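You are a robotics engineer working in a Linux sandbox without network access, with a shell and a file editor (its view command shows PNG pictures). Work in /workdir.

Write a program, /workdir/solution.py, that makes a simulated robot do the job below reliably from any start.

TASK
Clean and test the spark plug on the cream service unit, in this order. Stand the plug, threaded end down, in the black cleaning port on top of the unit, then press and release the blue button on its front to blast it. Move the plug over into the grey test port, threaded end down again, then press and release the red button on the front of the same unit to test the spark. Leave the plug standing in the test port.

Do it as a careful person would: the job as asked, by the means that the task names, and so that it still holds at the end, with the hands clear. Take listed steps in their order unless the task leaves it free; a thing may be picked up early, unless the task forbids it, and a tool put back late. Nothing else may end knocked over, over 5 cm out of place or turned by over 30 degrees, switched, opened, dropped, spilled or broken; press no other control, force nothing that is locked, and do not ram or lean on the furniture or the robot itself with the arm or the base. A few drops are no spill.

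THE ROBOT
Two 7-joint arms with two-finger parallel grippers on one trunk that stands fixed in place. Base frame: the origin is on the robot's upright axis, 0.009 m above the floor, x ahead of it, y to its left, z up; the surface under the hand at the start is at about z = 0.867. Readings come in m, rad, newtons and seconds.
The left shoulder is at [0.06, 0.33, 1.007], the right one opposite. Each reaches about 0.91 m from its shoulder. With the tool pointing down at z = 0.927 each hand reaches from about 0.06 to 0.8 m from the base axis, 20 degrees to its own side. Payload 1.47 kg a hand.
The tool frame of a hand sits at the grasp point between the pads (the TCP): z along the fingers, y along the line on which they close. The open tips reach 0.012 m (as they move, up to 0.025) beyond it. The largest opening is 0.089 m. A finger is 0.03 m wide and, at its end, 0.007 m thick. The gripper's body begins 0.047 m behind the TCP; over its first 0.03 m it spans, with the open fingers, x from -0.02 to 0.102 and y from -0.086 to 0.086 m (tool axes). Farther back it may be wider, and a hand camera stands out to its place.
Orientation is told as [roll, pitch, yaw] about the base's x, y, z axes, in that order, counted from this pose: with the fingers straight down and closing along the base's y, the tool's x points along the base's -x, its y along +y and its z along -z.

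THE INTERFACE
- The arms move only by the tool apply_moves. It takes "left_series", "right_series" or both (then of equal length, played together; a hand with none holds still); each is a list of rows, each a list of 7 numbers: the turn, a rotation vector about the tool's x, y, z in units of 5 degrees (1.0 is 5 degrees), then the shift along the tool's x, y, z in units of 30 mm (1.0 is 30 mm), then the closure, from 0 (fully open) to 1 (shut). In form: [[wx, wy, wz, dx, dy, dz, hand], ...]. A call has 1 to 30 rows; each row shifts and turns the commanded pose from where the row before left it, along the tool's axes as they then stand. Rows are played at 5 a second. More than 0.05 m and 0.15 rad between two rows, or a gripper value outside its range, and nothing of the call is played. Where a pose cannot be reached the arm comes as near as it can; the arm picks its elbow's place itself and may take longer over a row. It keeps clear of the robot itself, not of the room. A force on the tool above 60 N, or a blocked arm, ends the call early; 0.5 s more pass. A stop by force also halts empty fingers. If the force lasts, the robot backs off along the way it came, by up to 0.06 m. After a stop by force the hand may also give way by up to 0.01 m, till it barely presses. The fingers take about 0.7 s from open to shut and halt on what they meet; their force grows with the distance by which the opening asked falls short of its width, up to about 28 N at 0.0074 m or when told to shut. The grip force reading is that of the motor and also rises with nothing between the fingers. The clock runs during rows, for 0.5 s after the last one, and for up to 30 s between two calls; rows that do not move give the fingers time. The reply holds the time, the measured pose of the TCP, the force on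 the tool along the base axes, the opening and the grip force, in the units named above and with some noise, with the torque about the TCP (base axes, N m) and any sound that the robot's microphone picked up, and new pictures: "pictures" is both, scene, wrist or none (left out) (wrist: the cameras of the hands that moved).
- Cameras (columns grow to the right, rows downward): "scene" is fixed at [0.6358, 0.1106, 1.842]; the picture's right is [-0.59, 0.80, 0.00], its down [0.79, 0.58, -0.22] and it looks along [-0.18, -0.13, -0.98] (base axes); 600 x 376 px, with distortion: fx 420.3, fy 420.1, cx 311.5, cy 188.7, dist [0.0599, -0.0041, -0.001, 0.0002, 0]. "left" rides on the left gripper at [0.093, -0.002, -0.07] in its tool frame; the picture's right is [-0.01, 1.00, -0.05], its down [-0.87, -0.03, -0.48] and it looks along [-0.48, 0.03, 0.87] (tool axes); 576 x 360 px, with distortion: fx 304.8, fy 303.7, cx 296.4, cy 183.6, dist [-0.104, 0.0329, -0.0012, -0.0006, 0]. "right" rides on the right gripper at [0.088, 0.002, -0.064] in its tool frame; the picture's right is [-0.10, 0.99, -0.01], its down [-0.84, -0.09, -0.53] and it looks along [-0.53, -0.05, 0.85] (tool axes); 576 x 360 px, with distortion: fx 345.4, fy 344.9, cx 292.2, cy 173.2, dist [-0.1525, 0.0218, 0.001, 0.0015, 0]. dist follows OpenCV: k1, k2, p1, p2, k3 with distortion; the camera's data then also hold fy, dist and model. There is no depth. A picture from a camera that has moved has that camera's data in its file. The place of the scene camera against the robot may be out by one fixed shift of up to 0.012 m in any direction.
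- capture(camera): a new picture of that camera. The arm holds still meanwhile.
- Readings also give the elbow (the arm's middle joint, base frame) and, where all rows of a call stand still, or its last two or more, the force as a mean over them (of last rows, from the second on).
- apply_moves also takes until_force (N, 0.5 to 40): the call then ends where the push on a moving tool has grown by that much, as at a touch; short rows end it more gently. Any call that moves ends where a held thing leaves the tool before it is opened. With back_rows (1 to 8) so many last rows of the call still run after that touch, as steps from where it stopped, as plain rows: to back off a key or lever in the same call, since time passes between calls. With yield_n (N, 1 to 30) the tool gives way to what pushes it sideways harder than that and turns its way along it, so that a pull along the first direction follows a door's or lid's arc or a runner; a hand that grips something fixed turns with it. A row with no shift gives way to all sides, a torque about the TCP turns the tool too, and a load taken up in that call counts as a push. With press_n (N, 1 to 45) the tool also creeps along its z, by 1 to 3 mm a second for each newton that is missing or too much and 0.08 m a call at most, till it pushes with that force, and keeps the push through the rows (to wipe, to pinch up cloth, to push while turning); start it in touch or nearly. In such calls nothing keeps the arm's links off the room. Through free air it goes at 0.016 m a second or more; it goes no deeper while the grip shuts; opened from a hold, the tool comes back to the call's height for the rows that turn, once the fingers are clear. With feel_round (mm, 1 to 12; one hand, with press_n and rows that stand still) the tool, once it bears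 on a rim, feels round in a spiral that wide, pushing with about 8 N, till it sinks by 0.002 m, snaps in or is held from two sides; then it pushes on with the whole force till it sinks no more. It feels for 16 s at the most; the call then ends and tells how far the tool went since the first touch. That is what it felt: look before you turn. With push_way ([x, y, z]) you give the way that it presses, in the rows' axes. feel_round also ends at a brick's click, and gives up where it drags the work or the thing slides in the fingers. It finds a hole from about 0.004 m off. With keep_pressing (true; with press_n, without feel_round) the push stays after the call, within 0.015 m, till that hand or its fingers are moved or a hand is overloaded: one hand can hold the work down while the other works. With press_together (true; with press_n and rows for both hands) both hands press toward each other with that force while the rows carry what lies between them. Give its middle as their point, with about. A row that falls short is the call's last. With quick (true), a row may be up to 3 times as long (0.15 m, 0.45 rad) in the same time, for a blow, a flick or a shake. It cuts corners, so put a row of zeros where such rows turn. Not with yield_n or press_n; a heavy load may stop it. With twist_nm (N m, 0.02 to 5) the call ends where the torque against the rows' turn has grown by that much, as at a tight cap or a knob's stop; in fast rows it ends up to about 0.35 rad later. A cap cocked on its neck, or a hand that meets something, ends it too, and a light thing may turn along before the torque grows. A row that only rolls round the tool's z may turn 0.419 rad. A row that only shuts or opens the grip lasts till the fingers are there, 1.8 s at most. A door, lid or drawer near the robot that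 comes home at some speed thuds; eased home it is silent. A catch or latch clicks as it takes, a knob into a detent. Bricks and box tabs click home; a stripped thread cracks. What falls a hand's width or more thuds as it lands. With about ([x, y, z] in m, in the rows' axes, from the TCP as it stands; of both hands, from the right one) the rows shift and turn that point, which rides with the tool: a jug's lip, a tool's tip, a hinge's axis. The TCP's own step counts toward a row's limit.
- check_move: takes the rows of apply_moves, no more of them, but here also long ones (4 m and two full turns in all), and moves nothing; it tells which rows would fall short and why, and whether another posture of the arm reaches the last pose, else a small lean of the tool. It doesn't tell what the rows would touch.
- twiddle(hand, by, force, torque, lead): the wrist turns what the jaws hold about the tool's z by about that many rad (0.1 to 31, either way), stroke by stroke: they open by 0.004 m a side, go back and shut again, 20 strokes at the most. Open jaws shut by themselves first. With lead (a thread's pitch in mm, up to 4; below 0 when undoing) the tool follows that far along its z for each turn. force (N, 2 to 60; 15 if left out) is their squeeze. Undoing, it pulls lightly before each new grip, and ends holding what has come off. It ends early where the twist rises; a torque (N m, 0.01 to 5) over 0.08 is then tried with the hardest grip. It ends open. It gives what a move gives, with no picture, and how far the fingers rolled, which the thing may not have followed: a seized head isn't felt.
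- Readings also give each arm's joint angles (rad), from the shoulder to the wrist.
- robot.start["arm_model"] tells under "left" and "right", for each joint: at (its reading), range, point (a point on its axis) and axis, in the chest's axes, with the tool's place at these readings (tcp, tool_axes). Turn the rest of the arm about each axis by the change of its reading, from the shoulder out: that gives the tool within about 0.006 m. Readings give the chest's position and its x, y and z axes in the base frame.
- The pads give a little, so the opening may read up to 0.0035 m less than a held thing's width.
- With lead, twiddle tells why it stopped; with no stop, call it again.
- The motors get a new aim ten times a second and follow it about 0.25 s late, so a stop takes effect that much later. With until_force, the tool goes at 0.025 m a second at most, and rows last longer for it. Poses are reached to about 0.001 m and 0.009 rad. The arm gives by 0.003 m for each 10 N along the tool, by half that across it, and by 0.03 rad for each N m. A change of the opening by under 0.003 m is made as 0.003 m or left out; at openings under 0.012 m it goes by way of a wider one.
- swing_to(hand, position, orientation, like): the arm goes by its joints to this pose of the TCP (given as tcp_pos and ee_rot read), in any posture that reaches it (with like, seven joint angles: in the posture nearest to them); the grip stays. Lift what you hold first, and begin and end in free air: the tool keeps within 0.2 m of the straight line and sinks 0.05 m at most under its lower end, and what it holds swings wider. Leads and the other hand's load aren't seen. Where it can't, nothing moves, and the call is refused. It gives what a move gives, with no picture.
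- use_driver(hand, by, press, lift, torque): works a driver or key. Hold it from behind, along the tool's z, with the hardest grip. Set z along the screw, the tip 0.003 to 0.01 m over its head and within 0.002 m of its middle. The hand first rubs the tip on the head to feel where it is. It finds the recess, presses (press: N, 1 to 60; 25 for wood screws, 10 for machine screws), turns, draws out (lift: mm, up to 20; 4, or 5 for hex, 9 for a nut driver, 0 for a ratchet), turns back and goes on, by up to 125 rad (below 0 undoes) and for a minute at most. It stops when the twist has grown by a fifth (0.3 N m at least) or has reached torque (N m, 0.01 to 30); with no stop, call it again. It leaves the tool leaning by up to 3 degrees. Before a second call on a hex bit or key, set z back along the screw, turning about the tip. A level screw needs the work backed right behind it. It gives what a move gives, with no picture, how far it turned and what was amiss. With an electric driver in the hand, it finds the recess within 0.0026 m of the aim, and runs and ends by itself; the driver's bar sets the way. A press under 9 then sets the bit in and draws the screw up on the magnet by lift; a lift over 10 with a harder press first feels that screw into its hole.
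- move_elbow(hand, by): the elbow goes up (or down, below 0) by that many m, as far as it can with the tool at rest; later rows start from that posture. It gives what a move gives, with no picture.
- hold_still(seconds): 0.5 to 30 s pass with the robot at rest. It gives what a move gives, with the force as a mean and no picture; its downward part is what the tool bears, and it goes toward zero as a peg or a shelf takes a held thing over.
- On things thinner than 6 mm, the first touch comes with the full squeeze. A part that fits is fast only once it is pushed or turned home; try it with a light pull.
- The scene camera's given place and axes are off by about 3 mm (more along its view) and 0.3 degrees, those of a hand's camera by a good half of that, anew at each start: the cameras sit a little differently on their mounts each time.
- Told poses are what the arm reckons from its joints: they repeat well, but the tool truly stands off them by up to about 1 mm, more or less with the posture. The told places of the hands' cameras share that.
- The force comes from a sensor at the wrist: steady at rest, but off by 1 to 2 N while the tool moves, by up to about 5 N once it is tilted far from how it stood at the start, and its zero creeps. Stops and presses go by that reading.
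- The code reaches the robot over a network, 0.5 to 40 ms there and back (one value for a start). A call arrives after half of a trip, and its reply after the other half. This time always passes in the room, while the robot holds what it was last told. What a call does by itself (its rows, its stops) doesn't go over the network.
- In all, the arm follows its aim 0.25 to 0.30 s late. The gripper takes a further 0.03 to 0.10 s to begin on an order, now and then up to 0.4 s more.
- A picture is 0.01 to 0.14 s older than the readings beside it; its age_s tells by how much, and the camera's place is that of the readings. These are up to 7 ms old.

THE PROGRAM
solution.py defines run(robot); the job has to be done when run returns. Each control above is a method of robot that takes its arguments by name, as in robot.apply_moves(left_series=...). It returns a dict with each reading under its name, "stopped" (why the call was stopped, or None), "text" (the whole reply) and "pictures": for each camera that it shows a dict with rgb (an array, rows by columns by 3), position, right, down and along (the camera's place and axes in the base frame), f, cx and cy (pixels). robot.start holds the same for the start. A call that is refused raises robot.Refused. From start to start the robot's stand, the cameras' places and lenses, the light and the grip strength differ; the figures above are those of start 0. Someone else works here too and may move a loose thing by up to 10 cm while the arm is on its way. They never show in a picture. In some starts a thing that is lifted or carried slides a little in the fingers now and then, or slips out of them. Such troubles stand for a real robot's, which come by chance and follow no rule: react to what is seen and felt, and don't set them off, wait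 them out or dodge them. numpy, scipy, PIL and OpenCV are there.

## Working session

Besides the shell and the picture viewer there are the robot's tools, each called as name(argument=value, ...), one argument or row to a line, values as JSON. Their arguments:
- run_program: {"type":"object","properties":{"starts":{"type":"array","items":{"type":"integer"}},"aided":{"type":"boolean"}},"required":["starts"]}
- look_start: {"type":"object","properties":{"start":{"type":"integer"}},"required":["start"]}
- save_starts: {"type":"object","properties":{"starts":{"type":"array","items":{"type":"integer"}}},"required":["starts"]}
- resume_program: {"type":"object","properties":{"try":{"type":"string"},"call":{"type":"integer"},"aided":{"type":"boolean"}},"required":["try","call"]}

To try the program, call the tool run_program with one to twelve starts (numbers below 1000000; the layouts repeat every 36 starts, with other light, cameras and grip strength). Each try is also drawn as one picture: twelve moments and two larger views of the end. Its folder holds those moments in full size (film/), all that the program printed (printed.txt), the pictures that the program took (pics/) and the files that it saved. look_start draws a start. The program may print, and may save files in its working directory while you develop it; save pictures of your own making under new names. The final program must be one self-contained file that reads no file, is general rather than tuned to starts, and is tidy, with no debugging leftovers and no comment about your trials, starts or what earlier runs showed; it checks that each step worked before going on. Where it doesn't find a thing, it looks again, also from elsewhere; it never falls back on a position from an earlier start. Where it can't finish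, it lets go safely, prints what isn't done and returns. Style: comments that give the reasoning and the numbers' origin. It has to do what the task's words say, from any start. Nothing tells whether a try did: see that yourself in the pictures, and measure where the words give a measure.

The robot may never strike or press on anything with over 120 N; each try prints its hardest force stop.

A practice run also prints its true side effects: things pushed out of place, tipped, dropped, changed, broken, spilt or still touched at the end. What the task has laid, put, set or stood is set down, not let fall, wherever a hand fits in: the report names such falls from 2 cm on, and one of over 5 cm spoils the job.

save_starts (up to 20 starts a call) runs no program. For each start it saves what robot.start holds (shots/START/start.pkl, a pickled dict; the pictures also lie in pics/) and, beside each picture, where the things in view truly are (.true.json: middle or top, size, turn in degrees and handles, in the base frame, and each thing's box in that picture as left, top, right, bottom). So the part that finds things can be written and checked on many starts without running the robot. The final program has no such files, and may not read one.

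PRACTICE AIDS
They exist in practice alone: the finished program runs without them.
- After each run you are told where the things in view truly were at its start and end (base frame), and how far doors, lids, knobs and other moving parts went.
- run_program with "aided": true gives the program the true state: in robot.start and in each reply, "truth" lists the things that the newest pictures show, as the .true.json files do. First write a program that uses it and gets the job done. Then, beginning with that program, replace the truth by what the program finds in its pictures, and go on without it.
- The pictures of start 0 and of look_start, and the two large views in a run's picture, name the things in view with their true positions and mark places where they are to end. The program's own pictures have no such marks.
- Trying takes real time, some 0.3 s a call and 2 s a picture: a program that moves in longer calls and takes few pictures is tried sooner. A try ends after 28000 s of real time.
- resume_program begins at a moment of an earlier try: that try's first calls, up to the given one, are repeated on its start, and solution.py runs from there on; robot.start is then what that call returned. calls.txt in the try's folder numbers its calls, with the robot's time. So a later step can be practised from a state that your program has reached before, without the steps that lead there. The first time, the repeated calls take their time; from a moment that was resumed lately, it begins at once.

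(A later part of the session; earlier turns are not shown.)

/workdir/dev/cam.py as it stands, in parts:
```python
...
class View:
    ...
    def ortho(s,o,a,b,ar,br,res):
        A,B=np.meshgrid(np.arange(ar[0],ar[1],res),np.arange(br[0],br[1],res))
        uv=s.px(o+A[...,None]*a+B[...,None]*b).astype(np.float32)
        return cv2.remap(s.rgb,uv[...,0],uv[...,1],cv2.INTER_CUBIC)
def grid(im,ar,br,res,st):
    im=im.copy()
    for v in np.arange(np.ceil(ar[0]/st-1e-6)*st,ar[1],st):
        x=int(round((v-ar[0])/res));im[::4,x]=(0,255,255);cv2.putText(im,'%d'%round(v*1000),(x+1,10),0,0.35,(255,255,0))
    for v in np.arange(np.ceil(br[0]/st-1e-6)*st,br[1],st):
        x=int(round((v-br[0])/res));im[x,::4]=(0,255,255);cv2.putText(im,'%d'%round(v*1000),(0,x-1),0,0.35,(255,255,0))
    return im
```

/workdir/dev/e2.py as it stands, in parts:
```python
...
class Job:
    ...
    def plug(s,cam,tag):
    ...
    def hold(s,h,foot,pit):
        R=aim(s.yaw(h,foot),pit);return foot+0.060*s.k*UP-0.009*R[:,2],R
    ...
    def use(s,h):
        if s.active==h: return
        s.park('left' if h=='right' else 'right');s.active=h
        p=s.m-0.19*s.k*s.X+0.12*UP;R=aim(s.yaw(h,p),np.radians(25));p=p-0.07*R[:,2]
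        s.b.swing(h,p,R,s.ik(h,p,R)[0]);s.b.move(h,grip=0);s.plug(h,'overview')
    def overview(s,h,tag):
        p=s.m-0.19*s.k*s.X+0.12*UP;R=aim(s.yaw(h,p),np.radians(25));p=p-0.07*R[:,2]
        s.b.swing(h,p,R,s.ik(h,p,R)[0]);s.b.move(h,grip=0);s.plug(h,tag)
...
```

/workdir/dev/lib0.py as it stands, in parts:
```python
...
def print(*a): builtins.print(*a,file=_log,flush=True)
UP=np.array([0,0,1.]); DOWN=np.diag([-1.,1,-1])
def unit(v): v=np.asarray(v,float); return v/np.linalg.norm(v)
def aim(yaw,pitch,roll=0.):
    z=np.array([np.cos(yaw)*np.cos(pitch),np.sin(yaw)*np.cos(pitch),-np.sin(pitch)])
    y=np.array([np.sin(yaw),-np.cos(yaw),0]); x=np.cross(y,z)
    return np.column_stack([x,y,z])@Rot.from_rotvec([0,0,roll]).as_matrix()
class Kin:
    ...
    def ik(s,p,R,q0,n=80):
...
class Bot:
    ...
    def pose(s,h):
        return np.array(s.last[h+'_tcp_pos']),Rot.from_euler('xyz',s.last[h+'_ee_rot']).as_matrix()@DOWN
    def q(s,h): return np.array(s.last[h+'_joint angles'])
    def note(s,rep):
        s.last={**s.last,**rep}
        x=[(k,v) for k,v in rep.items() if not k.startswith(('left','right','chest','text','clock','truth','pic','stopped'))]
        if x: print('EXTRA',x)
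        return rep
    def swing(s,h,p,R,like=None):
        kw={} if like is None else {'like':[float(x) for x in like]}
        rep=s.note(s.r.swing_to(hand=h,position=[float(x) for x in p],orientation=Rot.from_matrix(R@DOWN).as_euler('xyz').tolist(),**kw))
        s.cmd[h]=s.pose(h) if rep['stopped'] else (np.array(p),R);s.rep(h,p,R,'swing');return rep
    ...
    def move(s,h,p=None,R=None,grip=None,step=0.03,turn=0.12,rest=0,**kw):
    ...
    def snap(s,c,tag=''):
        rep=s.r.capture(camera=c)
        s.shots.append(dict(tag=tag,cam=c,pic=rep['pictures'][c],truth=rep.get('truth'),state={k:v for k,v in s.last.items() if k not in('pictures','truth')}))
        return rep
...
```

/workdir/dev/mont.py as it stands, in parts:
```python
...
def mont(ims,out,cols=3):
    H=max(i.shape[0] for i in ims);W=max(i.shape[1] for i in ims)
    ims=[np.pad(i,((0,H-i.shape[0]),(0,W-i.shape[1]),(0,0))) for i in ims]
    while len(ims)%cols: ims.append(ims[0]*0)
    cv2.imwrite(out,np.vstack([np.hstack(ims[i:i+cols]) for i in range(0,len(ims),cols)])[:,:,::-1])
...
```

```bash
cd /workdir; cat > dev/e3.py <<'E'
class Job(Job):
    def go(s):
        b=s.b;h='left'
        # gripper shape
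        R2=aim(np.radians(90),np.radians(30));p2=np.array([0.42,-0.12,1.3])
        b.swing('right',p2,R2,s.ik('right',p2,R2)[0])
        p=np.array([0.55,0.0,1.12])
        for roll in (0,np.pi/2):
            R=aim(np.radians(-15),np.radians(10),roll+0.5)
            b.swing(h,p,R,s.ik(h,p,R)[0])
            for g in (1,0.6,0):
                b.move(h,grip=g);b.snap('right','shape')
        s.active='right';s.use(h)
        r=s.r.check_move(left_series=[[0,0,0,0,0,1,0]]*3);print('CHECK',{k:v for k,v in r.items() if k!='truth'})
        r=s.r.check_move(left_series=[[0,0,0,1,0,1.2,0]]*20);print('CHECK',{k:v for k,v in r.items() if k!='truth'})
        foot=s.plug('scene','start');pit=np.radians(20)
        p,R=s.hold(h,foot,pit);b.move(h,p-0.07*R[:,2],R);b.move(h,p,R,step=0.015);b.move(h,grip=1)
        high=s.m[2]+0.045
        b.move(h,s.hold(h,np.r_[foot[:2],high],pit)[0],step=0.02)
        p,R=s.hold(h,s.c,pit);d=unit(R[:,2]*[1,1,0]);y=R[:,1]
        for o in (2*d,-2*d,3*d,-3*d,2*y,-2*y,3*y,-3*y,4*y,6*y,-6*d):
            b.move(h,p+0.04*UP+o/1000,R);b.move(h,p+0.04*UP+o/1000,R)
            b.move(h,p-0.003*UP+o/1000,R,step=0.0025,until_force=3)
            f=s.plug(h,'try');print('OFF',o,(f-s.c)*1000,b.last[h+'_ft_force'],b.last[h+'_moment'])
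            b.move(h,p+0.04*UP+o/1000,R)
        for o in (3.5*d,-3.5*y,7*y,-7*d):
            b.move(h,p+0.04*UP+o/1000,R)
            b.move(h,p-0.003*UP+o/1000,R,step=0.0025,until_force=3)
            f=s.plug(h,'try');print('OFF',o,(f-s.c)*1000)
            rep=b.note(s.r.apply_moves(left_series=[[0]*6+[1]]*3,press_n=5,feel_round=6,push_way=(R.T@-UP).tolist()))
            print('FEEL',rep['clock'],[l for l in rep['text'].split('\n') if not l.startswith(('left_','right_','chest','clock'))])
            f=s.plug(h,'try');print('OFF after',o,(f-s.c)*1000)
            b.cmd[h]=b.pose(h);q=b.pose(h)[0];q[2]=p[2]+0.04;b.move(h,q,R)
        b.move(h,p+0.04*UP,R);b.move(h,p,R,step=0.0025,until_force=3);b.move(h,grip=0)
        b.move(h,p-0.08*R[:,2]+0.1*UP)
        s.overview(h,'x')
        p,R=b.pose(h)
        rep=s.r.apply_moves(left_series=[[0,0,0,1.6,0,-0.3,0]]*16);print('FAR',rep['stopped'],rep['left_tcp_pos'],[l for l in rep['text'].split('\n') if not l.startswith(('left_','right_','chest','clock'))],list(rep))
        rep=s.r.apply_moves(left_series=[[0,0,0,-1,0,0,0]]);print('FAR',rep['stopped'],rep['left_tcp_pos'])
E
cat dev/lib0.py dev/e2.py dev/e3.py > solution.py
```

```text
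(no output)
```

run_program(
  starts=[0],
  aided=true,
)

```text
start 0: the program ran to its end; ended at 157 s after 114 calls; force stops 0; side effects: none; picture: runs/007_start0/film.png
truly, at the start (base frame, m): used spark plug middle [0.531, 0.015, 0.914], turned 52.0 degrees; plug cleaning port top [0.715, 0.115, 0.973], turned -88.0 degrees; plug blast button middle [0.612, 0.11, 0.906], slid to -0.0 (shut 0.0, open 0.005); plug test port top [0.721, -0.01, 0.973], turned -88.0 degrees; spark test button middle [0.618, -0.015, 0.902], slid to -0.0 (shut 0.0, open 0.005); tail light bulb middle [0.508, -0.097, 0.89], turned -132.0 degrees; socket middle [0.358, 0.364, 0.88], turned -88.0 degrees; spark plug stand middle [0.532, 0.037, 0.885], turned -96.0 degrees; fuse middle [0.547, -0.131, 0.869], turned -117.0 degrees
truly, at the end (base frame, m): used spark plug middle [0.716, 0.115, 1.012], turned 70.0 degrees; plug cleaning port top [0.715, 0.115, 0.973], turned -88.0 degrees; plug blast button middle [0.612, 0.11, 0.906], slid to -0.0 (shut 0.0, open 0.005); plug test port top [0.721, -0.01, 0.973], turned -88.0 degrees; spark test button middle [0.618, -0.015, 0.902], slid to -0.0 (shut 0.0, open 0.005); motorbike battery middle [0.609, -0.319, 0.927], turned -88.0 degrees; black charging clamp middle [0.576, -0.209, 0.898], turned -65.0 degrees; battery pack middle [0.6, -0.541, 0.895], turned -92.0 degrees; red charging clamp middle [0.66, -0.426, 0.898], turned -71.0 degrees
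truly, parts that move: plug blast button slides from 0 (shut) to 5 (open) mm: -0 at the start, -0 to -0 on the way, -0 at the end; spark test button slides from 0 (shut) to 5 (open) mm: -0 at the start, -0 to -0 on the way, -0 at the end; soldering station switch turns from 0 (shut) to 50 (open) degrees: -0 at the start, -0 to -0 on the way, -0 at the end; socket drawer slides from 0 (shut) to 400 (open) mm: 0 at the start, 0 to 0 on the way, 0 at the end; soldering heat dial turns from 0 (shut) to 120 (open) degrees: 0 at the start, 0 to 0 on the way, 0 at the end
```

```bash
cd /workdir; R=$(ls -d runs/*_start0 | tail -1); grep -E "^(CHECK|OFF|FEEL|FAR)" $R/log.txt | cut -c1-900; grep "PLUG try" $R/log.txt | sed 's/.*tilt//' | cut -c1-3 | tr '\n' ' '; python3 - $R <<'E'
import sys;sys.path.insert(0,'dev')
from cam import *;from mont import *
from scipy.spatial.transform import Rotation as Rot
S=pickle.load(open(sys.argv[1]+'/shots.pkl','rb'))
ims=[]
def o(v,org,a,b,ar,br,res,st): ims.append(grid(np.clip(255*(v.ortho(org,a,b,ar,br,res)/255.)**0.6,0,255).astype('uint8'),ar,br,res,st))
for i in (0,2,3):
    st=S[i]['state'];p=np.array(st['left_tcp_pos']);R=Rot.from_euler('xyz',st['left_ee_rot']).as_matrix()@np.diag([-1,1,-1])
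    o(View(S[i]['pic']),p,R[:,2],R[:,1] if i<3 else -R[:,0],(-.22,.04),(-.1,.1) if i<3 else (-.13,.07),0.00036,0.02)
S=pickle.load(open('runs/004_start0/shots.pkl','rb'));k=0.963
a=np.radians(-96);X=np.array([np.cos(a),np.sin(a),0])*k;Y=np.array([-np.sin(a),np.cos(a),0])*k
o(View(S[17]['pic']),np.array([0.532,0.037,0.904]),X,-Y,(-.1,.1),(-.05,.05),0.00028,0.01)
mont(ims,'pics/m.png',2)
E
```

```text
CHECK {'stopped': None, 'text': 'every row is in reach', 'every row is in reach': '', 'pictures': {}}
CHECK {'stopped': None, 'text': 'left hand would fall short: row 9, 10, 11, 12, 13, 14, 15, 16, 17, 18, 19, 20 (row 9: the arm is stretched; short by 0.045 m and 0.0 rad; no clear posture reaches the last pose from here)', 'left hand would fall short': 'row 9, 10, 11, 12, 13, 14, 15, 16, 17, 18, 19, 20 (row 9: the arm is stretched; short by 0.045 m and 0.0 rad; no clear posture reaches the last pose from here)', 'pictures': {}}
OFF [ 1.9002 -0.6238 -0.    ] [ 3.     -1.      0.0129] [1.2, -0.5, 1.7] [0.05, 0.12, 0.02]
OFF [-1.9002  0.6238  0.    ] [-2.      0.      0.0129] [1.8, -0.3, 1.1] [0.01, 0.09, -0.01]
OFF [ 2.8503 -0.9357 -0.    ] [ 3.     -1.     11.0129] [0.7, -0.4, 1.3] [0.05, 0.11, 0.03]
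OFF [-2.8503  0.9357  0.    ] [-2.      1.     11.0129] [1.2, -0.3, 1.5] [0.04, 0.17, 0.01]
OFF [-0.6238 -1.9002  0.    ] [-1.     -2.      0.0129] [1.1, -0.7, 1.5] [0.05, 0.09, 0.06]
OFF [ 0.6238  1.9002 -0.    ] [ 1.      2.     11.0129] [1.0, -0.5, 1.4] [0.05, 0.14, 0.05]
OFF [-0.9357 -2.8503  0.    ] [-1.     -3.     11.0129] [0.9, -0.7, 0.9] [0.04, 0.1, 0.06]
OFF [ 0.9357  2.8503 -0.    ] [ 1.      3.     11.0129] [1.1, -0.6, 0.7] [0.04, 0.1, 0.05]
OFF [-1.2476 -3.8005  0.    ] [-1.     -4.     11.0129] [0.8, -0.5, 1.2] [0.05, 0.13, 0.05]
OFF [-1.8714 -5.7007  0.    ] [-2.     -6.     29.0129] [0.8, -0.1, 1.3] [0.02, 0.12, -0.01]
OFF [-5.7007  1.8714  0.    ] [-5.      2.     29.0129] [1.2, -0.3, 1.2] [0.04, 0.14, 0.01]
OFF [ 3.3254 -1.0916 -0.    ] [ 4.     -1.     11.0129]
FEEL 108.0 ["left joints allow a turn about the tool's z of: [5.76, -5.76]", 'the left tool went since the first touch: [-0.0012, 0.0005, -0.0106]', 'stopped in row 3 (left hand): it sank and bears again, or is held from two sides; the commanded pose is now the measured one']
OFF after [ 3.3254 -1.0916 -0.    ] [ 2.     -1.      0.0129]
OFF [ 1.0916  3.3254 -0.    ] [ 1.      3.     11.0129]
FEEL 118.8 ["left joints allow a turn about the tool's z of: [5.76, -5.76]", 'the left tool went since the first touch: [-0.0012, -0.0017, -0.0106]', 'stopped in row 3 (left hand): it sank and bears again, or is held from two sides; the commanded pose is now the measured one']
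OFF after [ 1.0916  3.3254 -0.    ] [0.     1.     0.0129]
OFF [-2.1833 -6.6508  0.    ] [-1.     -6.     29.0129]
FEEL 129.9 ["left joints allow a turn about the tool's z of: [5.934, -5.934]", 'the left tool went since the first touch: [0.0, 0.0032, -0.0183]', 'stopped in row 3 (left hand): it sank and bears again, or is held from two sides; the commanded pose is now the measured one']
OFF after [-2.1833 -6.6508  0.    ] [-1.     -3.     10.0129]
OFF [-6.6508  2.1833  0.    ] [-6.      1.     29.0129]
FEEL 142.4 ["left joints allow a turn about the tool's z of: [5.934, -5.934]", 'the left tool went since the first touch: [0.0036, -0.0004, -0.0183]', 'stopped in row 3 (left hand): it sank and bears again, or is held from two sides; the commanded pose is now the measured one']
OFF after [-6.6508  2.1833  0.    ] [-3.      1.     11.0129]
FAR None [0.5692, 0.024, 1.5246] ['left hand out of reach, approached as far as the arm can: row 9 (row 9: the arm is stretched; short by 0.025 m and 0.0 rad)', "left joints allow a turn about the tool's z of: [3.142, -3.142]"] ['stopped', 'text', 'clock', 'left_tcp_pos', 'left_ee_rot', 'left_ft_force', 'left_moment', 'left_width', 'left_grasp_force', 'left_joint angles', 'left_elbow', 'left hand out of reach, approached as far as the arm can', 'right_tcp_pos', 'right_ee_rot', 'right_ft_force', 'right_moment', 'right_width', 'right_grasp_force', 'right_joint angles', 'right_elbow', "left joints allow a turn about the tool's z of", 'chest position', 'chest axes', 'truth', 'pictures']
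FAR None [0.5582, 0.0298, 1.4972]
 1   0   0   0   0   0   0   0   0   0   0   0   0   0   0   0   0   0   0  
```

View /workdir/pics/m.png

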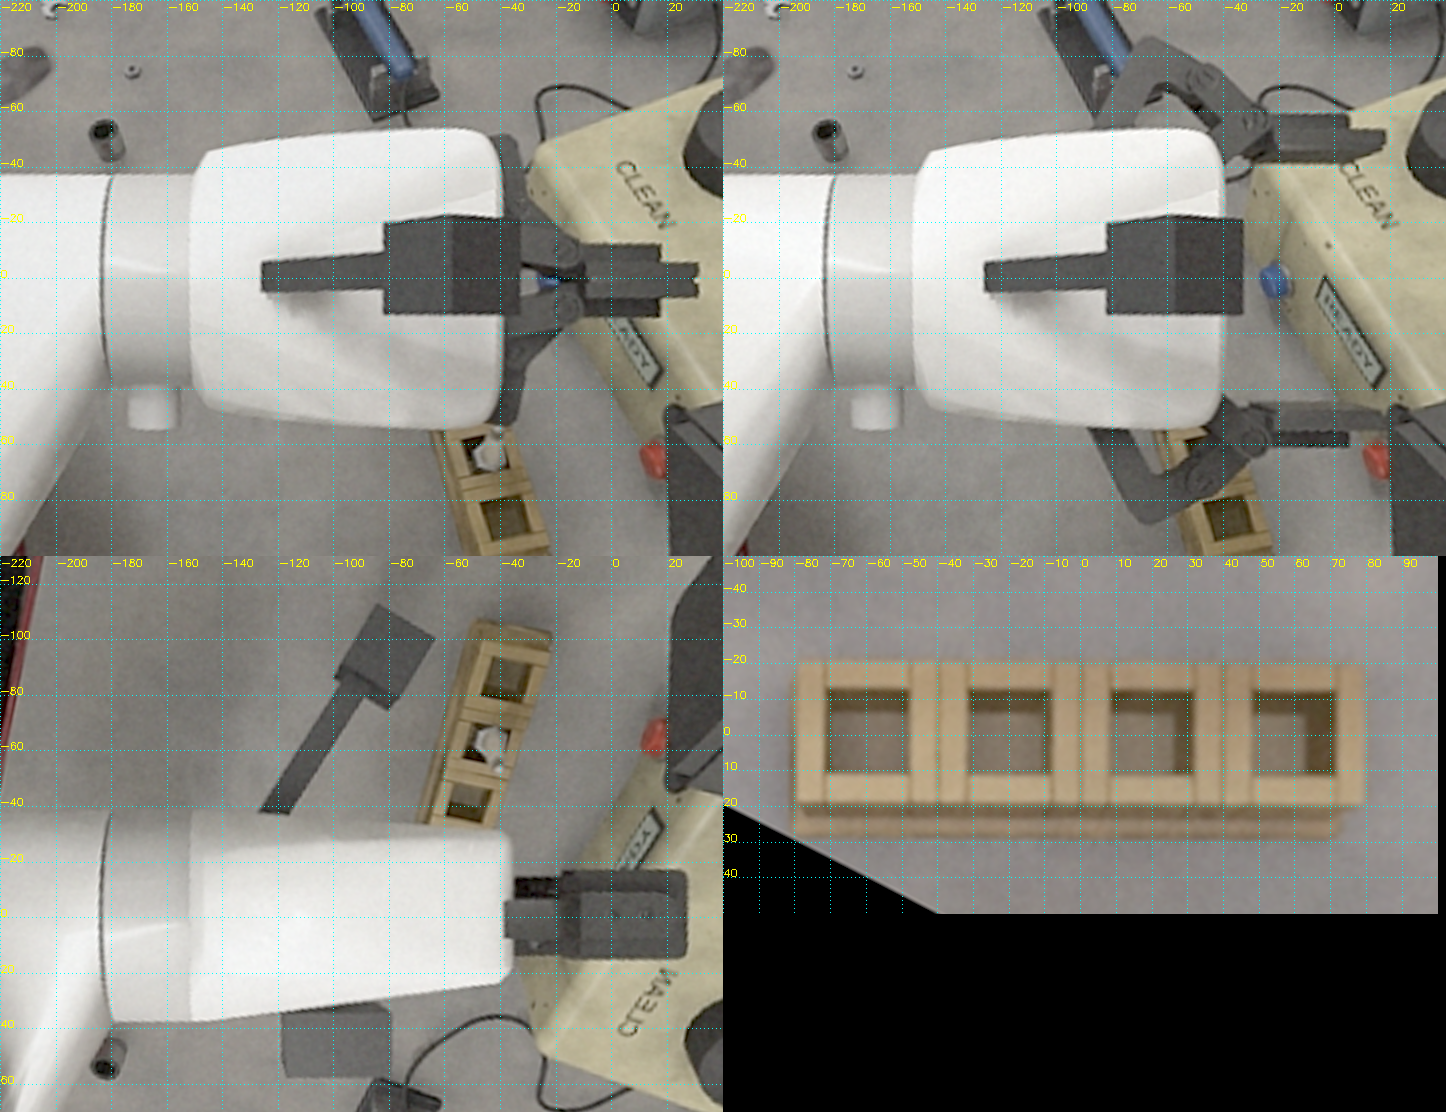

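```bash
cd /workdir; mkdir -p src; cat > src/a_shapes.py <<'E'
"""Clean and test a spark plug on the cream service unit.

The overhead camera finds the unit roughly. A hand camera then fits the
outlines of the unit, the plug stand and the plug in several pictures. The plug
is taken from the side by its insulator and lowered into a port by touch; the
buttons are pressed with the shut fingertips. Every transfer begins and ends by
looking where the plug is, so a plug that was moved or has slipped out is
simply fetched from where it is now.

Lengths are in m, angles in rad and forces in N unless a name says otherwise.
"""
from collections import namedtuple
from itertools import product

import cv2
import numpy as np
from scipy.optimize import least_squares
from scipy.spatial.transform import Rotation

UP = np.array([0.0, 0.0, 1.0])

# ------------------------------------------------------------------- shapes --
# Measured on rectified close-ups and given at scale 1; the workplace is larger
# or smaller as a whole, and its scale is fitted in the pictures.
# Unit axes: origin on its top midway between the ports, x away from its front.
UNIT_BOX = ((-0.100, -0.125, -0.110), (0.090, 0.125, 0.0))
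FRONT_X, BENCH_Z = UNIT_BOX[0][0], UNIT_BOX[0][2]
PORT_Y = {"cleaning": 0.065, "test": -0.065}
COLLAR_RADIUS = {"cleaning": 0.031, "test": 0.023}
BORE_RADIUS = 0.0115
SEAT_DEPTH = 0.030  # of the ports and of the stand's pockets alike
BUTTON_FACE = {"blue": (-0.113, 0.065, -0.070), "red": (-0.113, -0.065, -0.074)}
BUTTON_RADIUS = 0.0105
DISPLAY_CENTRE, DISPLAY_HALF = (-0.101, 0.0, -0.030), (0.034, 0.014)
WINDOW_CENTRE, WINDOW_RADIUS = (-0.102, -0.065, -0.036), 0.018
# Stand axes: origin in the middle of its top, y along the row of pockets.
STAND_BOX = ((-0.020, -0.080, -0.038), (0.020, 0.080, 0.0))
STAND_FOOT_BOX = ((-0.025, -0.085, -0.038), (0.025, 0.085, -0.030))
POCKET_Y, POCKET_HALF = (-0.060, -0.020, 0.020, 0.060), 0.012
# The plug from its threaded end up: (from, to, radius).
THREAD = (0.0, 0.019, 0.0070)
HEXAGON = (0.019, 0.035, 0.0091)
INSULATOR = (0.035, 0.072, 0.0053)
TERMINAL = (0.072, 0.081, 0.0030)
PLUG_PARTS = (THREAD, HEXAGON, INSULATOR, TERMINAL)
PLUG_LENGTH = TERMINAL[1]


class Trouble(Exception):
    """A step did not work; the text says how."""


def normed(v):
    v = np.asarray(v, float)
    return v / np.linalg.norm(v, axis=-1, keepdims=True)


def heading(yaw):
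    return np.array([np.cos(yaw), np.sin(yaw), 0.0])


def across(axis):
    """Two unit vectors square to the axis and to each other."""
    first = normed(np.cross(axis, np.eye(3)[np.argmin(np.abs(axis))]))
    return first, np.cross(axis, first)


class Frame:
    """Place, turn about the vertical and scale of a thing on the bench."""

    def __init__(self, origin, yaw, scale):
        self.origin, self.yaw, self.scale = np.array(origin, float), yaw, scale
        self.axes = np.array([heading(yaw), heading(yaw + np.pi / 2), UP])

    def world(self, points):
        return self.origin + self.scale * np.asarray(points, float) @ self.axes

    def local(self, points):
        return (points - self.origin) @ self.axes.T / self.scale

    def changed(self, by):
        """Shifted by by[:3], turned by by[3] and grown by by[4]."""
        return Frame(self.origin + by[:3], self.yaw + by[3], self.scale + by[4])


class Plug:
    """The plug: centre of its threaded end, and the way to its terminal."""

    def __init__(self, foot, axis, scale):
        self.foot, self.axis, self.scale = np.array(foot, float), normed(axis), scale

    def at(self, length):
        return self.foot + self.scale * length * self.axis

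    @property
    def middle(self):
        return self.at(PLUG_LENGTH / 2)

    @property
    def upright(self):
        return self.axis[2] > 0.9  # it can lean some 15 degrees in a seat

    def changed(self, by):
        """Shifted by by[:3] and tilted about its middle by by[3] and by[4]."""
        first, second = across(self.axis)
        axis = normed(self.axis + by[3] * first + by[4] * second)
        return Plug(self.middle + by[:3] - self.scale * PLUG_LENGTH / 2 * axis, axis, self.scale)


E
cat > src/b_vision.py <<'E'
# ----------------------------------------------------------------- pictures --
class View:
    """One picture with its camera model."""

    def __init__(self, picture):
        # Grain is smoothed and the exposure divided out, so that one contrast
        # threshold serves every camera and light.
        rgb = cv2.GaussianBlur(np.asarray(picture["rgb"], np.float32), (0, 0), 0.6)
        self.image = rgb / max(float(np.median(rgb)), 1.0)
        self.usable = np.zeros(rgb.shape[:2], np.float32)
        self.usable[2:-2, 2:-2] = 1
        self.position = np.array(picture["position"], float)
        self.axes = np.array([picture[name] for name in ("right", "down", "along")], float)
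        self.focal = np.array([picture["f"], picture.get("fy", picture["f"])], float)
        self.centre = np.array([picture["cx"], picture["cy"]], float)
        self.dist = np.array(picture.get("dist", np.zeros(5)), float)

    def project(self, points):
        """Pixels of base-frame points, by OpenCV's lens model."""
        seen = (points - self.position) @ self.axes.T
        depth = np.maximum(seen[..., 2], 1e-3)
        # The lens polynomial folds back far outside the picture, hence the clip.
        x, y = (np.clip(seen[..., i] / depth, -1.5, 1.5) for i in (0, 1))
        k1, k2, p1, p2, k3 = self.dist
        r2 = x * x + y * y
        radial = np.maximum(1 + r2 * (k1 + r2 * (k2 + r2 * k3)), 0.7)
        bent = np.stack([x * radial + 2 * p1 * x * y + p2 * (r2 + 2 * x * x),
                         y * radial + 2 * p2 * x * y + p1 * (r2 + 2 * y * y)], -1)
        return bent * self.focal + self.centre

    def hide(self, corners):
        """Mark as unusable what the convex body with these corners covers."""
        hull = cv2.convexHull(np.round(self.project(corners)).astype(np.int32))
        cv2.fillConvexPoly(self.usable, hull, 0)

    def sample(self, pixels):
        """Colours at a 2D array of pixels, and which of them are usable."""
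        pixels = np.asarray(pixels, np.float32)
        colours = cv2.remap(self.image, pixels, None, cv2.INTER_LINEAR,
                            borderMode=cv2.BORDER_REPLICATE)
        return colours, cv2.remap(self.usable, pixels, None, cv2.INTER_LINEAR) > 0.99

    def plan(self, frame, half, cell):
        """The picture redrawn on the frame's level plane, as (lightness, yellowness).

        Both are logarithms, so exposure and colour cast only add a constant.
        """
        ticks = np.arange(-half, half + cell / 2, cell)
        x, y = np.meshgrid(ticks, ticks, indexing="ij")
        colours, usable = self.sample(self.project(frame.world(np.dstack([x, y, 0 * x]))))
        colours[~usable] = np.median(self.image[::8, ::8], axis=(0, 1))
        red, green, blue = np.moveaxis(np.log(colours + 0.15), -1, 0)  # 0.15 tames dark grain
        return np.dstack([(red + green) / 2, 2 * ((red + green) / 2 - blue)])


# --------------------------------------------- rough search: seen from above --
# (lightness, yellowness) of the materials against the bench, as View.plan gives them.
BENCH, CREAM, BLACK = (0.0, 0.0), (0.35, 0.75), (-0.8, 0.0)
WOOD, POCKET, CERAMIC = (0.2, 1.1), (-0.4, 0.7), (0.7, 0.0)


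class Sketch:
    """A drawing of a thing from above, in its own axes, to be sought in a picture."""

    def __init__(self, half_x, half_y, cell, ground):
        self.cell = cell
        self.x, self.y = np.meshgrid(np.arange(-half_x, half_x + cell / 2, cell),
                                     np.arange(-half_y, half_y + cell / 2, cell), indexing="ij")
        self.image = np.full(self.x.shape + (2,), ground, np.float32)

    def box(self, low, high, colour):
        self.image[(self.x >= low[0]) & (self.x <= high[0])
                   & (self.y >= low[1]) & (self.y <= high[1])] = colour

    def disc(self, y, radius, colour):
        self.image[np.hypot(self.x, self.y - y) <= radius] = colour

    def seek(self, view, frames, half):
        """Best match within half of each frame's origin: (correlation, frame), best first."""
        found = []
        for frame in frames:
            plan = view.plan(frame, half, self.cell)
            # A faint chequer keeps featureless ground from matching by chance.
            plan[::2, ::2] += 0.1
            match = cv2.matchTemplate(plan, self.image, cv2.TM_CCOEFF_NORMED)
            i, j = np.unravel_index(np.argmax(match), match.shape)
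            origin = frame.world([i * self.cell - half - self.x[0, 0],
                                  j * self.cell - half - self.y[0, 0], 0])
            found.append((match[i, j], Frame(origin, frame.yaw, frame.scale)))
        return sorted(found, key=lambda item: -item[0])


def rough_unit(view):
    """The unit to about 2 cm, or None."""
    sketch = Sketch(0.126, 0.150, 0.006, BENCH)
    sketch.box(*UNIT_BOX, CREAM)
    sketch.disc(PORT_Y["cleaning"], COLLAR_RADIUS["cleaning"], BLACK)
    sketch.disc(PORT_Y["test"], COLLAR_RADIUS["test"], BENCH)

    def frames(towards, yaws, scales):
        # One picture cannot tell size from distance. But the bench grows with
        # the workplace: the unit's top is about 1.02 m times the scale high.
        # This only seeds the search; the hand camera measures the height.
        for yaw, scale in product(yaws, scales):
            length = (1.02 * scale - view.position[2]) / towards[2]
            yield Frame(view.position + length * towards, yaw, scale)

    every_way = np.radians(np.arange(-180, 180, 8))
    _, unit = sketch.seek(view, frames(view.axes[2], every_way, (0.93, 1.0, 1.07)), 0.72)[0]
    finer = frames(unit.origin - view.position, unit.yaw + np.radians(np.arange(-6, 7, 2)),
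                   np.arange(0.88, 1.125, 0.01))
    match, unit = sketch.seek(view, finer, 0.18)[0]
    return unit if match > 0.65 else None


def rough_stand(view, unit):
    """The plug stand to about 5 mm and its match; it is sought round the unit's front."""
    sketch = Sketch(0.032, 0.092, 0.002, BENCH)
    sketch.box(*STAND_BOX, WOOD)
    for y in POCKET_Y:
        sketch.box((-POCKET_HALF, y - POCKET_HALF), (POCKET_HALF, y + POCKET_HALF), POCKET)
    origin = unit.world([2 * FRONT_X, 0, BENCH_Z - STAND_BOX[0][2]])
    turns = unit.yaw + np.radians(np.arange(-90, 90, 4))
    return sketch.seek(view, [Frame(origin, yaw, unit.scale) for yaw in turns], 0.28)[0]


def rough_lying_plugs(view, unit):
    """Likely places of a plug that lies on the bench or on the unit."""
    plugs = []
    for ground, centre, half in ((BENCH, (-0.15, 0, BENCH_Z), 0.40),
                                 (BENCH, (-0.20, 0, BENCH_Z), 0.14), (CREAM, (0, 0, 0), 0.16)):
        sketch = Sketch(0.046, 0.014, 0.002, ground)
        for (low, high, radius), colour in ((THREAD, BLACK), (HEXAGON, BENCH),
                                            (INSULATOR, CERAMIC)):
            sketch.box((low - PLUG_LENGTH / 2, -radius), (high - PLUG_LENGTH / 2, radius), colour)
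        origin = unit.world(np.add(centre, HEXAGON[2] * UP))
        frames = [Frame(origin, yaw, unit.scale) for yaw in np.radians(np.arange(0, 360, 10))]
        kept = []
        for _, frame in sketch.seek(view, frames, half):
            if len(kept) < 3 and all(np.linalg.norm(frame.origin - p.middle) > 0.02 for p in kept):
                kept.append(Plug(frame.world([-PLUG_LENGTH / 2, 0, 0]), frame.axes[0], unit.scale))
        plugs += kept
    return plugs


# ------------------------------------------------- exact places: edge fitting --
# An outline is an array of edge points, each with three rows: its place, the
# edge's direction and the way out of the shape. The unit's and the stand's
# outlines are all of dark shapes on a lighter ground.
def circle(centre, first, second, radius, count):
    turn = np.linspace(0, 2 * np.pi, count, endpoint=False)[:, None]
    out = np.cos(turn) * first + np.sin(turn) * second
    along = np.cos(turn) * second - np.sin(turn) * first
    return np.stack([centre + radius * out, along, out], 1)


def line(start, end, out, count):
    share = (np.arange(count)[:, None] + 0.5) / count
    points = start + share * (end - start)
    return np.stack(np.broadcast_arrays(points, normed(end - start), out), 1)


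def rectangle(centre, first, second, count):
    """first and second reach from the centre to the sides."""
    return np.concatenate([line(centre + out - along, centre + out + along, normed(out), count)
                           for out, along in ((first, second), (-first, second),
                                              (second, first), (-second, first))])


def unit_outline(unit, view):
    """Bores, black collar, display and spark window, and which points face the camera."""
    x, y, z = unit.scale * unit.axes
    parts = [circle(unit.world([0, side, SEAT_DEPTH]), x, y, BORE_RADIUS, 40)
             for side in PORT_Y.values()]
    seen = [np.ones(80, bool)]
    # Against the cream top one sees the far half of the collar's rim and the
    # near half of its foot.
    for height, side in ((SEAT_DEPTH, -1), (0, 1)):
        rim = circle(unit.world([0, PORT_Y["cleaning"], height]), x, y,
                     COLLAR_RADIUS["cleaning"], 40)
        parts.append(rim)
        seen.append(side * np.sum(rim[:, 2] * (view.position - rim[:, 0]), 1) > 0)
    parts.append(rectangle(unit.world(DISPLAY_CENTRE), DISPLAY_HALF[0] * y, DISPLAY_HALF[1] * z, 8))
    parts.append(circle(unit.world(WINDOW_CENTRE), y, z, WINDOW_RADIUS, 16))
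    facing = normed(unit.world(DISPLAY_CENTRE) - view.position) @ unit.axes[0]
    seen.append(np.full(48, facing > 0.35))
    return np.concatenate(parts), np.concatenate(seen)


def stand_outline(stand, _view):
    """The mouths of the four pockets."""
    x, y, _ = POCKET_HALF * stand.scale * stand.axes
    points = np.concatenate([rectangle(stand.world([0, side, 0]), x, y, 5) for side in POCKET_Y])
    return points, np.ones(len(points), bool)


def plug_outline(plug, view):
    """Flanks and end circles of the plug's parts, and which points are not hidden."""
    side = normed(np.cross(plug.axis, view.position - plug.middle))
    front = np.cross(side, plug.axis)
    parts = []
    for low, high, radius in PLUG_PARTS:
        radius *= plug.scale
        for out in (side, -side):
            parts.append(line(plug.at(low) + radius * out, plug.at(high) + radius * out, out,
                              round((high - low) / 0.003)))
        parts += [circle(plug.at(end), side, front, radius, 16) for end in (low, high)]
    points = np.concatenate(parts)
    # A point is hidden if its line of sight runs through the plug itself.
    steps = np.geomspace(0.001, 0.06, 20)[:, None, None]
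    sight = (points[:, 0] + steps * normed(view.position - points[:, 0]) - plug.foot) / plug.scale
    height = sight @ plug.axis
    distance = np.linalg.norm(np.cross(sight, plug.axis), axis=-1)
    seen = np.ones(len(points), bool)
    for low, high, radius in PLUG_PARTS:
        seen &= ~np.any((height > low) & (height < high) & (distance < 0.97 * radius), 0)
    if plug.upright:  # its lower end is then inside a seat or under the fingers
        seen &= (points[:, 0] - plug.at(HEXAGON[1] - 0.001)) @ plug.axis > 0
    return points, seen


def drawn(outline, thing, view):
    """An outline's visible points: their numbers, places and outward normals in the picture."""
    points, seen = outline(thing, view)
    place, along, out = np.moveaxis(points[seen], 1, 0)
    pixel = view.project(place)
    tangent = normed(view.project(place + 1e-4 * along) - pixel + 1e-9)
    normal = tangent[:, ::-1] * [1, -1]
    outward = np.sum(normal * (view.project(place + 1e-4 * out) - pixel), 1)
    return np.flatnonzero(seen), place, normal * np.where(outward < 0, -1, 1)[:, None]


def contrast(outline, view, pixels, normals):
    """How well the picture shows the outline's kind of edge here, and where it can tell."""
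    outside, usable_outside = view.sample(pixels + normals)
    inside, usable_inside = view.sample(pixels - normals)
    if outline is plug_outline:  # lighter than some grounds, darker than others
        step = np.sqrt(np.mean((outside - inside) ** 2, -1))
    else:
        step = np.maximum(np.mean(outside - inside, -1), 0)
    usable = usable_outside & usable_inside
    return step * usable, usable


def best_shift(outline, thing, views, reach, cell, width=1.0):
    """Try level shifts of up to reach: the best one's score (0 to 1) and the shifted thing.

    Edges are felt over width pixels to each side; more forgives a rougher guess.
    """
    ticks = np.arange(-reach, reach + cell / 2, cell)
    shifts = np.array(list(product(ticks, ticks, [0.0])))
    total, count, points = np.zeros(len(shifts)), np.zeros(len(shifts)), 0
    for view in views:
        _, place, normal = drawn(outline, thing, view)
        step, usable = contrast(outline, view, view.project(place + shifts[:, None]), width * normal)
        total += np.sum(step ** 2 / (step ** 2 + 0.12 ** 2), 1)  # grain is about 0.03
        count += usable.sum(1)
        points = max(points, len(place))
    scores = total / np.maximum(count, 0.7 * points)  # a glimpse of a thing proves little
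    best = np.argmax(scores)
    return scores[best], thing.changed(np.r_[shifts[best], 0, 0])


def fit(outline, thing, views, doubt, reaches=(3, 2, 1.5)):
    """Move the thing till its outline lies on the pictures' edges: (score, thing).

    doubt tells how far off each of its five values may be; reaches tell, for
    each round, within how many pixels an edge is looked for.
    """
    doubt = np.maximum(doubt, 1e-6)
    change = np.zeros(5)  # in units of the doubt
    for reach in reaches:
        offsets = np.arange(-reach, reach + 0.1, 0.25)
        pairs = []
        for view in views:
            index, place, normal = drawn(outline, thing.changed(change * doubt), view)
            pixel = view.project(place)
            step, usable = contrast(outline, view, pixel + offsets[:, None, None] * normal, normal)
            peak = np.argmax(step, 0)
            good = usable.all(0) & (step.max(0) > 0.06) & (peak > 0) & (peak < len(offsets) - 1)
            edge = pixel + offsets[peak, None] * normal
            pairs.append((view, index[good], edge[good], normal[good]))

        def misfit(trial):
            moved = thing.changed(trial * doubt)
            gaps = np.concatenate([
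                np.sum((view.project(outline(moved, view)[0][index, 0]) - edge) * normal, 1)
                for view, index, edge, normal in pairs])
            # Gaps of over a pixel are mostly other things' edges: they count less.
            return np.r_[np.sign(gaps) * np.sqrt(np.log1p(gaps ** 2)), trial]

        change = least_squares(misfit, change, method="lm", max_nfev=36).x
    return best_shift(outline, thing.changed(change * doubt), views, 0, 1)


E
cat > dev/data.py <<'E'
import pickle,glob,numpy as np,re
np.set_printoptions(precision=1,suppress=True,linewidth=200)
from scipy.spatial.transform import Rotation as Rot
def aided():
    rs={}
    for r in sorted(glob.glob('runs/00[456]_start*')): rs[int(r.split('start')[1])]=r
    return [(s,rs[s]) for s in sorted(rs)]
def load(r): return pickle.load(open(r+'/shots.pkl','rb'))
def tr(sh): return {t['name']:t for t in sh['truth']}
def true_unit(S,Frame):
    T={}
    for sh in S[::-1]: T.update(tr(sh))
    c=np.array(T['plug cleaning port']['top']);t=np.array(T['plug test port']['top'])
    b=np.array(T['plug blast button']['handles'][0]);r=np.array(T['spark test button']['handles'][0])
    from scipy.optimize import least_squares
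    M=[(0,.065,0),(0,-.065,0),(-.113,.065,-.07),(-.113,-.065,-.074)]
    x=least_squares(lambda x:(Frame(x[:3],x[3],x[4]).world(M)-[c,t,b,r]).ravel(),np.r_[c,0,1]).x
    return Frame(x[:3],x[3],x[4]),T
def toolpose(sh,h=None):
    h=h or sh['cam'];st=sh['state']
    return np.array(st[h+'_tcp_pos']),Rot.from_euler('xyz',st[h+'_ee_rot']).as_matrix()@np.diag([-1,1,-1])
E
cat > dev/t1.py <<'E'
import sys,time;sys.path.insert(0,'dev')
from data import *
exec(open('src/a_shapes.py').read()+open('src/b_vision.py').read())
for s,r in aided():
    S=load(r);U,T=true_unit(S,Frame);t=time.time()
    sc=View(S[0]['pic']);u=rough_unit(sc);t1=time.time()-t
    e=lambda u:np.r_[(u.origin-U.origin)*1000,np.degrees(u.yaw-U.yaw),100*(u.scale-U.scale)]
    o=f'{s} {e(u)}'
    V=[View(sh['pic']) for sh in S[1:4]]
    sc1,u=max((best_shift(unit_outline,u.changed([0,0,0,y,0]),V[:1],0.036,0.002,3) for y in (-0.04,0,0.04)),key=lambda x:x[0])
    sc2,u=fit(unit_outline,u,V[:1],[.02,.02,.02,.05,.02],(8,4,2));o+=f' {sc1:.2f} {sc2:.2f} {e(u)}'
    sc3,u=fit(unit_outline,u,V,[.02,.02,.02,.05,.02],(12,6,3,2));o+=f' {sc3:.2f} {e(u)}'
    m,st=rough_stand(sc,u);m2,st=rough_stand(V[0],u);ts=T['spark plug stand']
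    q,st=fit(stand_outline,st,V[:1],[.005,.005,.001,.05,0])
    print(o,'| stand %.2f %.2f %.2f'%(m,m2,q),(st.origin-ts['centre'])[:2]*1000,'%.0f'%(np.degrees(st.yaw)-ts['yaw']-90),'t %.1f %.1f'%(t1,time.time()-t))
E
python3 dev/t1.py
```

```text
0 [ 3.6  5.  16.3  1.4  0.9] 0.63 0.61 [ 2.8 -0.6  3.2  4.8  0.2] 0.61 [ 6.1 -0.4  1.   5.5 -0.1] | stand 0.54 0.67 0.87 [0.9 0. ] -0 t 1.4 3.1
1 [-6.   0.4 25.   0.4  2.2] 0.41 0.19 [-31.6  -9.   22.1  -0.4   2.1] 0.19 [-31.5  -4.6  26.    2.4  -2.5] | stand 0.68 0.62 0.51 [-6.8  4.6] -0 t 1.2 3.1
2 [ -7.4 -10.5  28.1  -0.3   2.1] 0.46 0.20 [-33.5  -5.7  24.7  -1.5   2. ] 0.18 [-31.9  -5.7  27.2  -0.2   4.5] | stand 0.63 0.62 0.32 [-7.1 -1.7] -0 t 1.2 2.9
3 [ 5.   6.6 26.9 -0.8  2.2] 0.44 0.36 [-14.4  -4.3  11.   -2.3   1.4] 0.85 [ 0.1 -0.6  1.8  0.  -0. ] | stand 0.58 0.64 0.94 [-0.3 -0.2] -0 t 1.2 2.7
4 [-1.9  3.6 25.3 -0.1  1.3] 0.51 0.24 [-35.3  -4.4  24.5  -2.1   1.3] 0.17 [-34.3  -6.   28.4  -1.4   3.9] | stand 0.72 0.61 0.30 [-9.   1.9] -0 t 1.2 2.9
5 [ -8.2 -12.6  27.   -0.4   2. ] 0.43 0.23 [-34.4  -7.8  20.   -6.3   1.8] 0.23 [-40.9  -2.4  30.6  -4.9  -7.5] | stand 0.59 0.65 0.73 [-8.1  1.2] -0 t 1.2 3.0Traceback (most recent call last):
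  File "/workdir/dev/t1.py", line 8, in <module>
    o=f'{s} {e(u)}'
             ~^^^
  File "/workdir/dev/t1.py", line 7, in <lambda>
    e=lambda u:np.r_[(u.origin-U.origin)*1000,np.degrees(u.yaw-U.yaw),100*(u.scale-U.scale)]
                      ^^^^^^^^
AttributeError: 'NoneType' object has no attribute 'origin'
```

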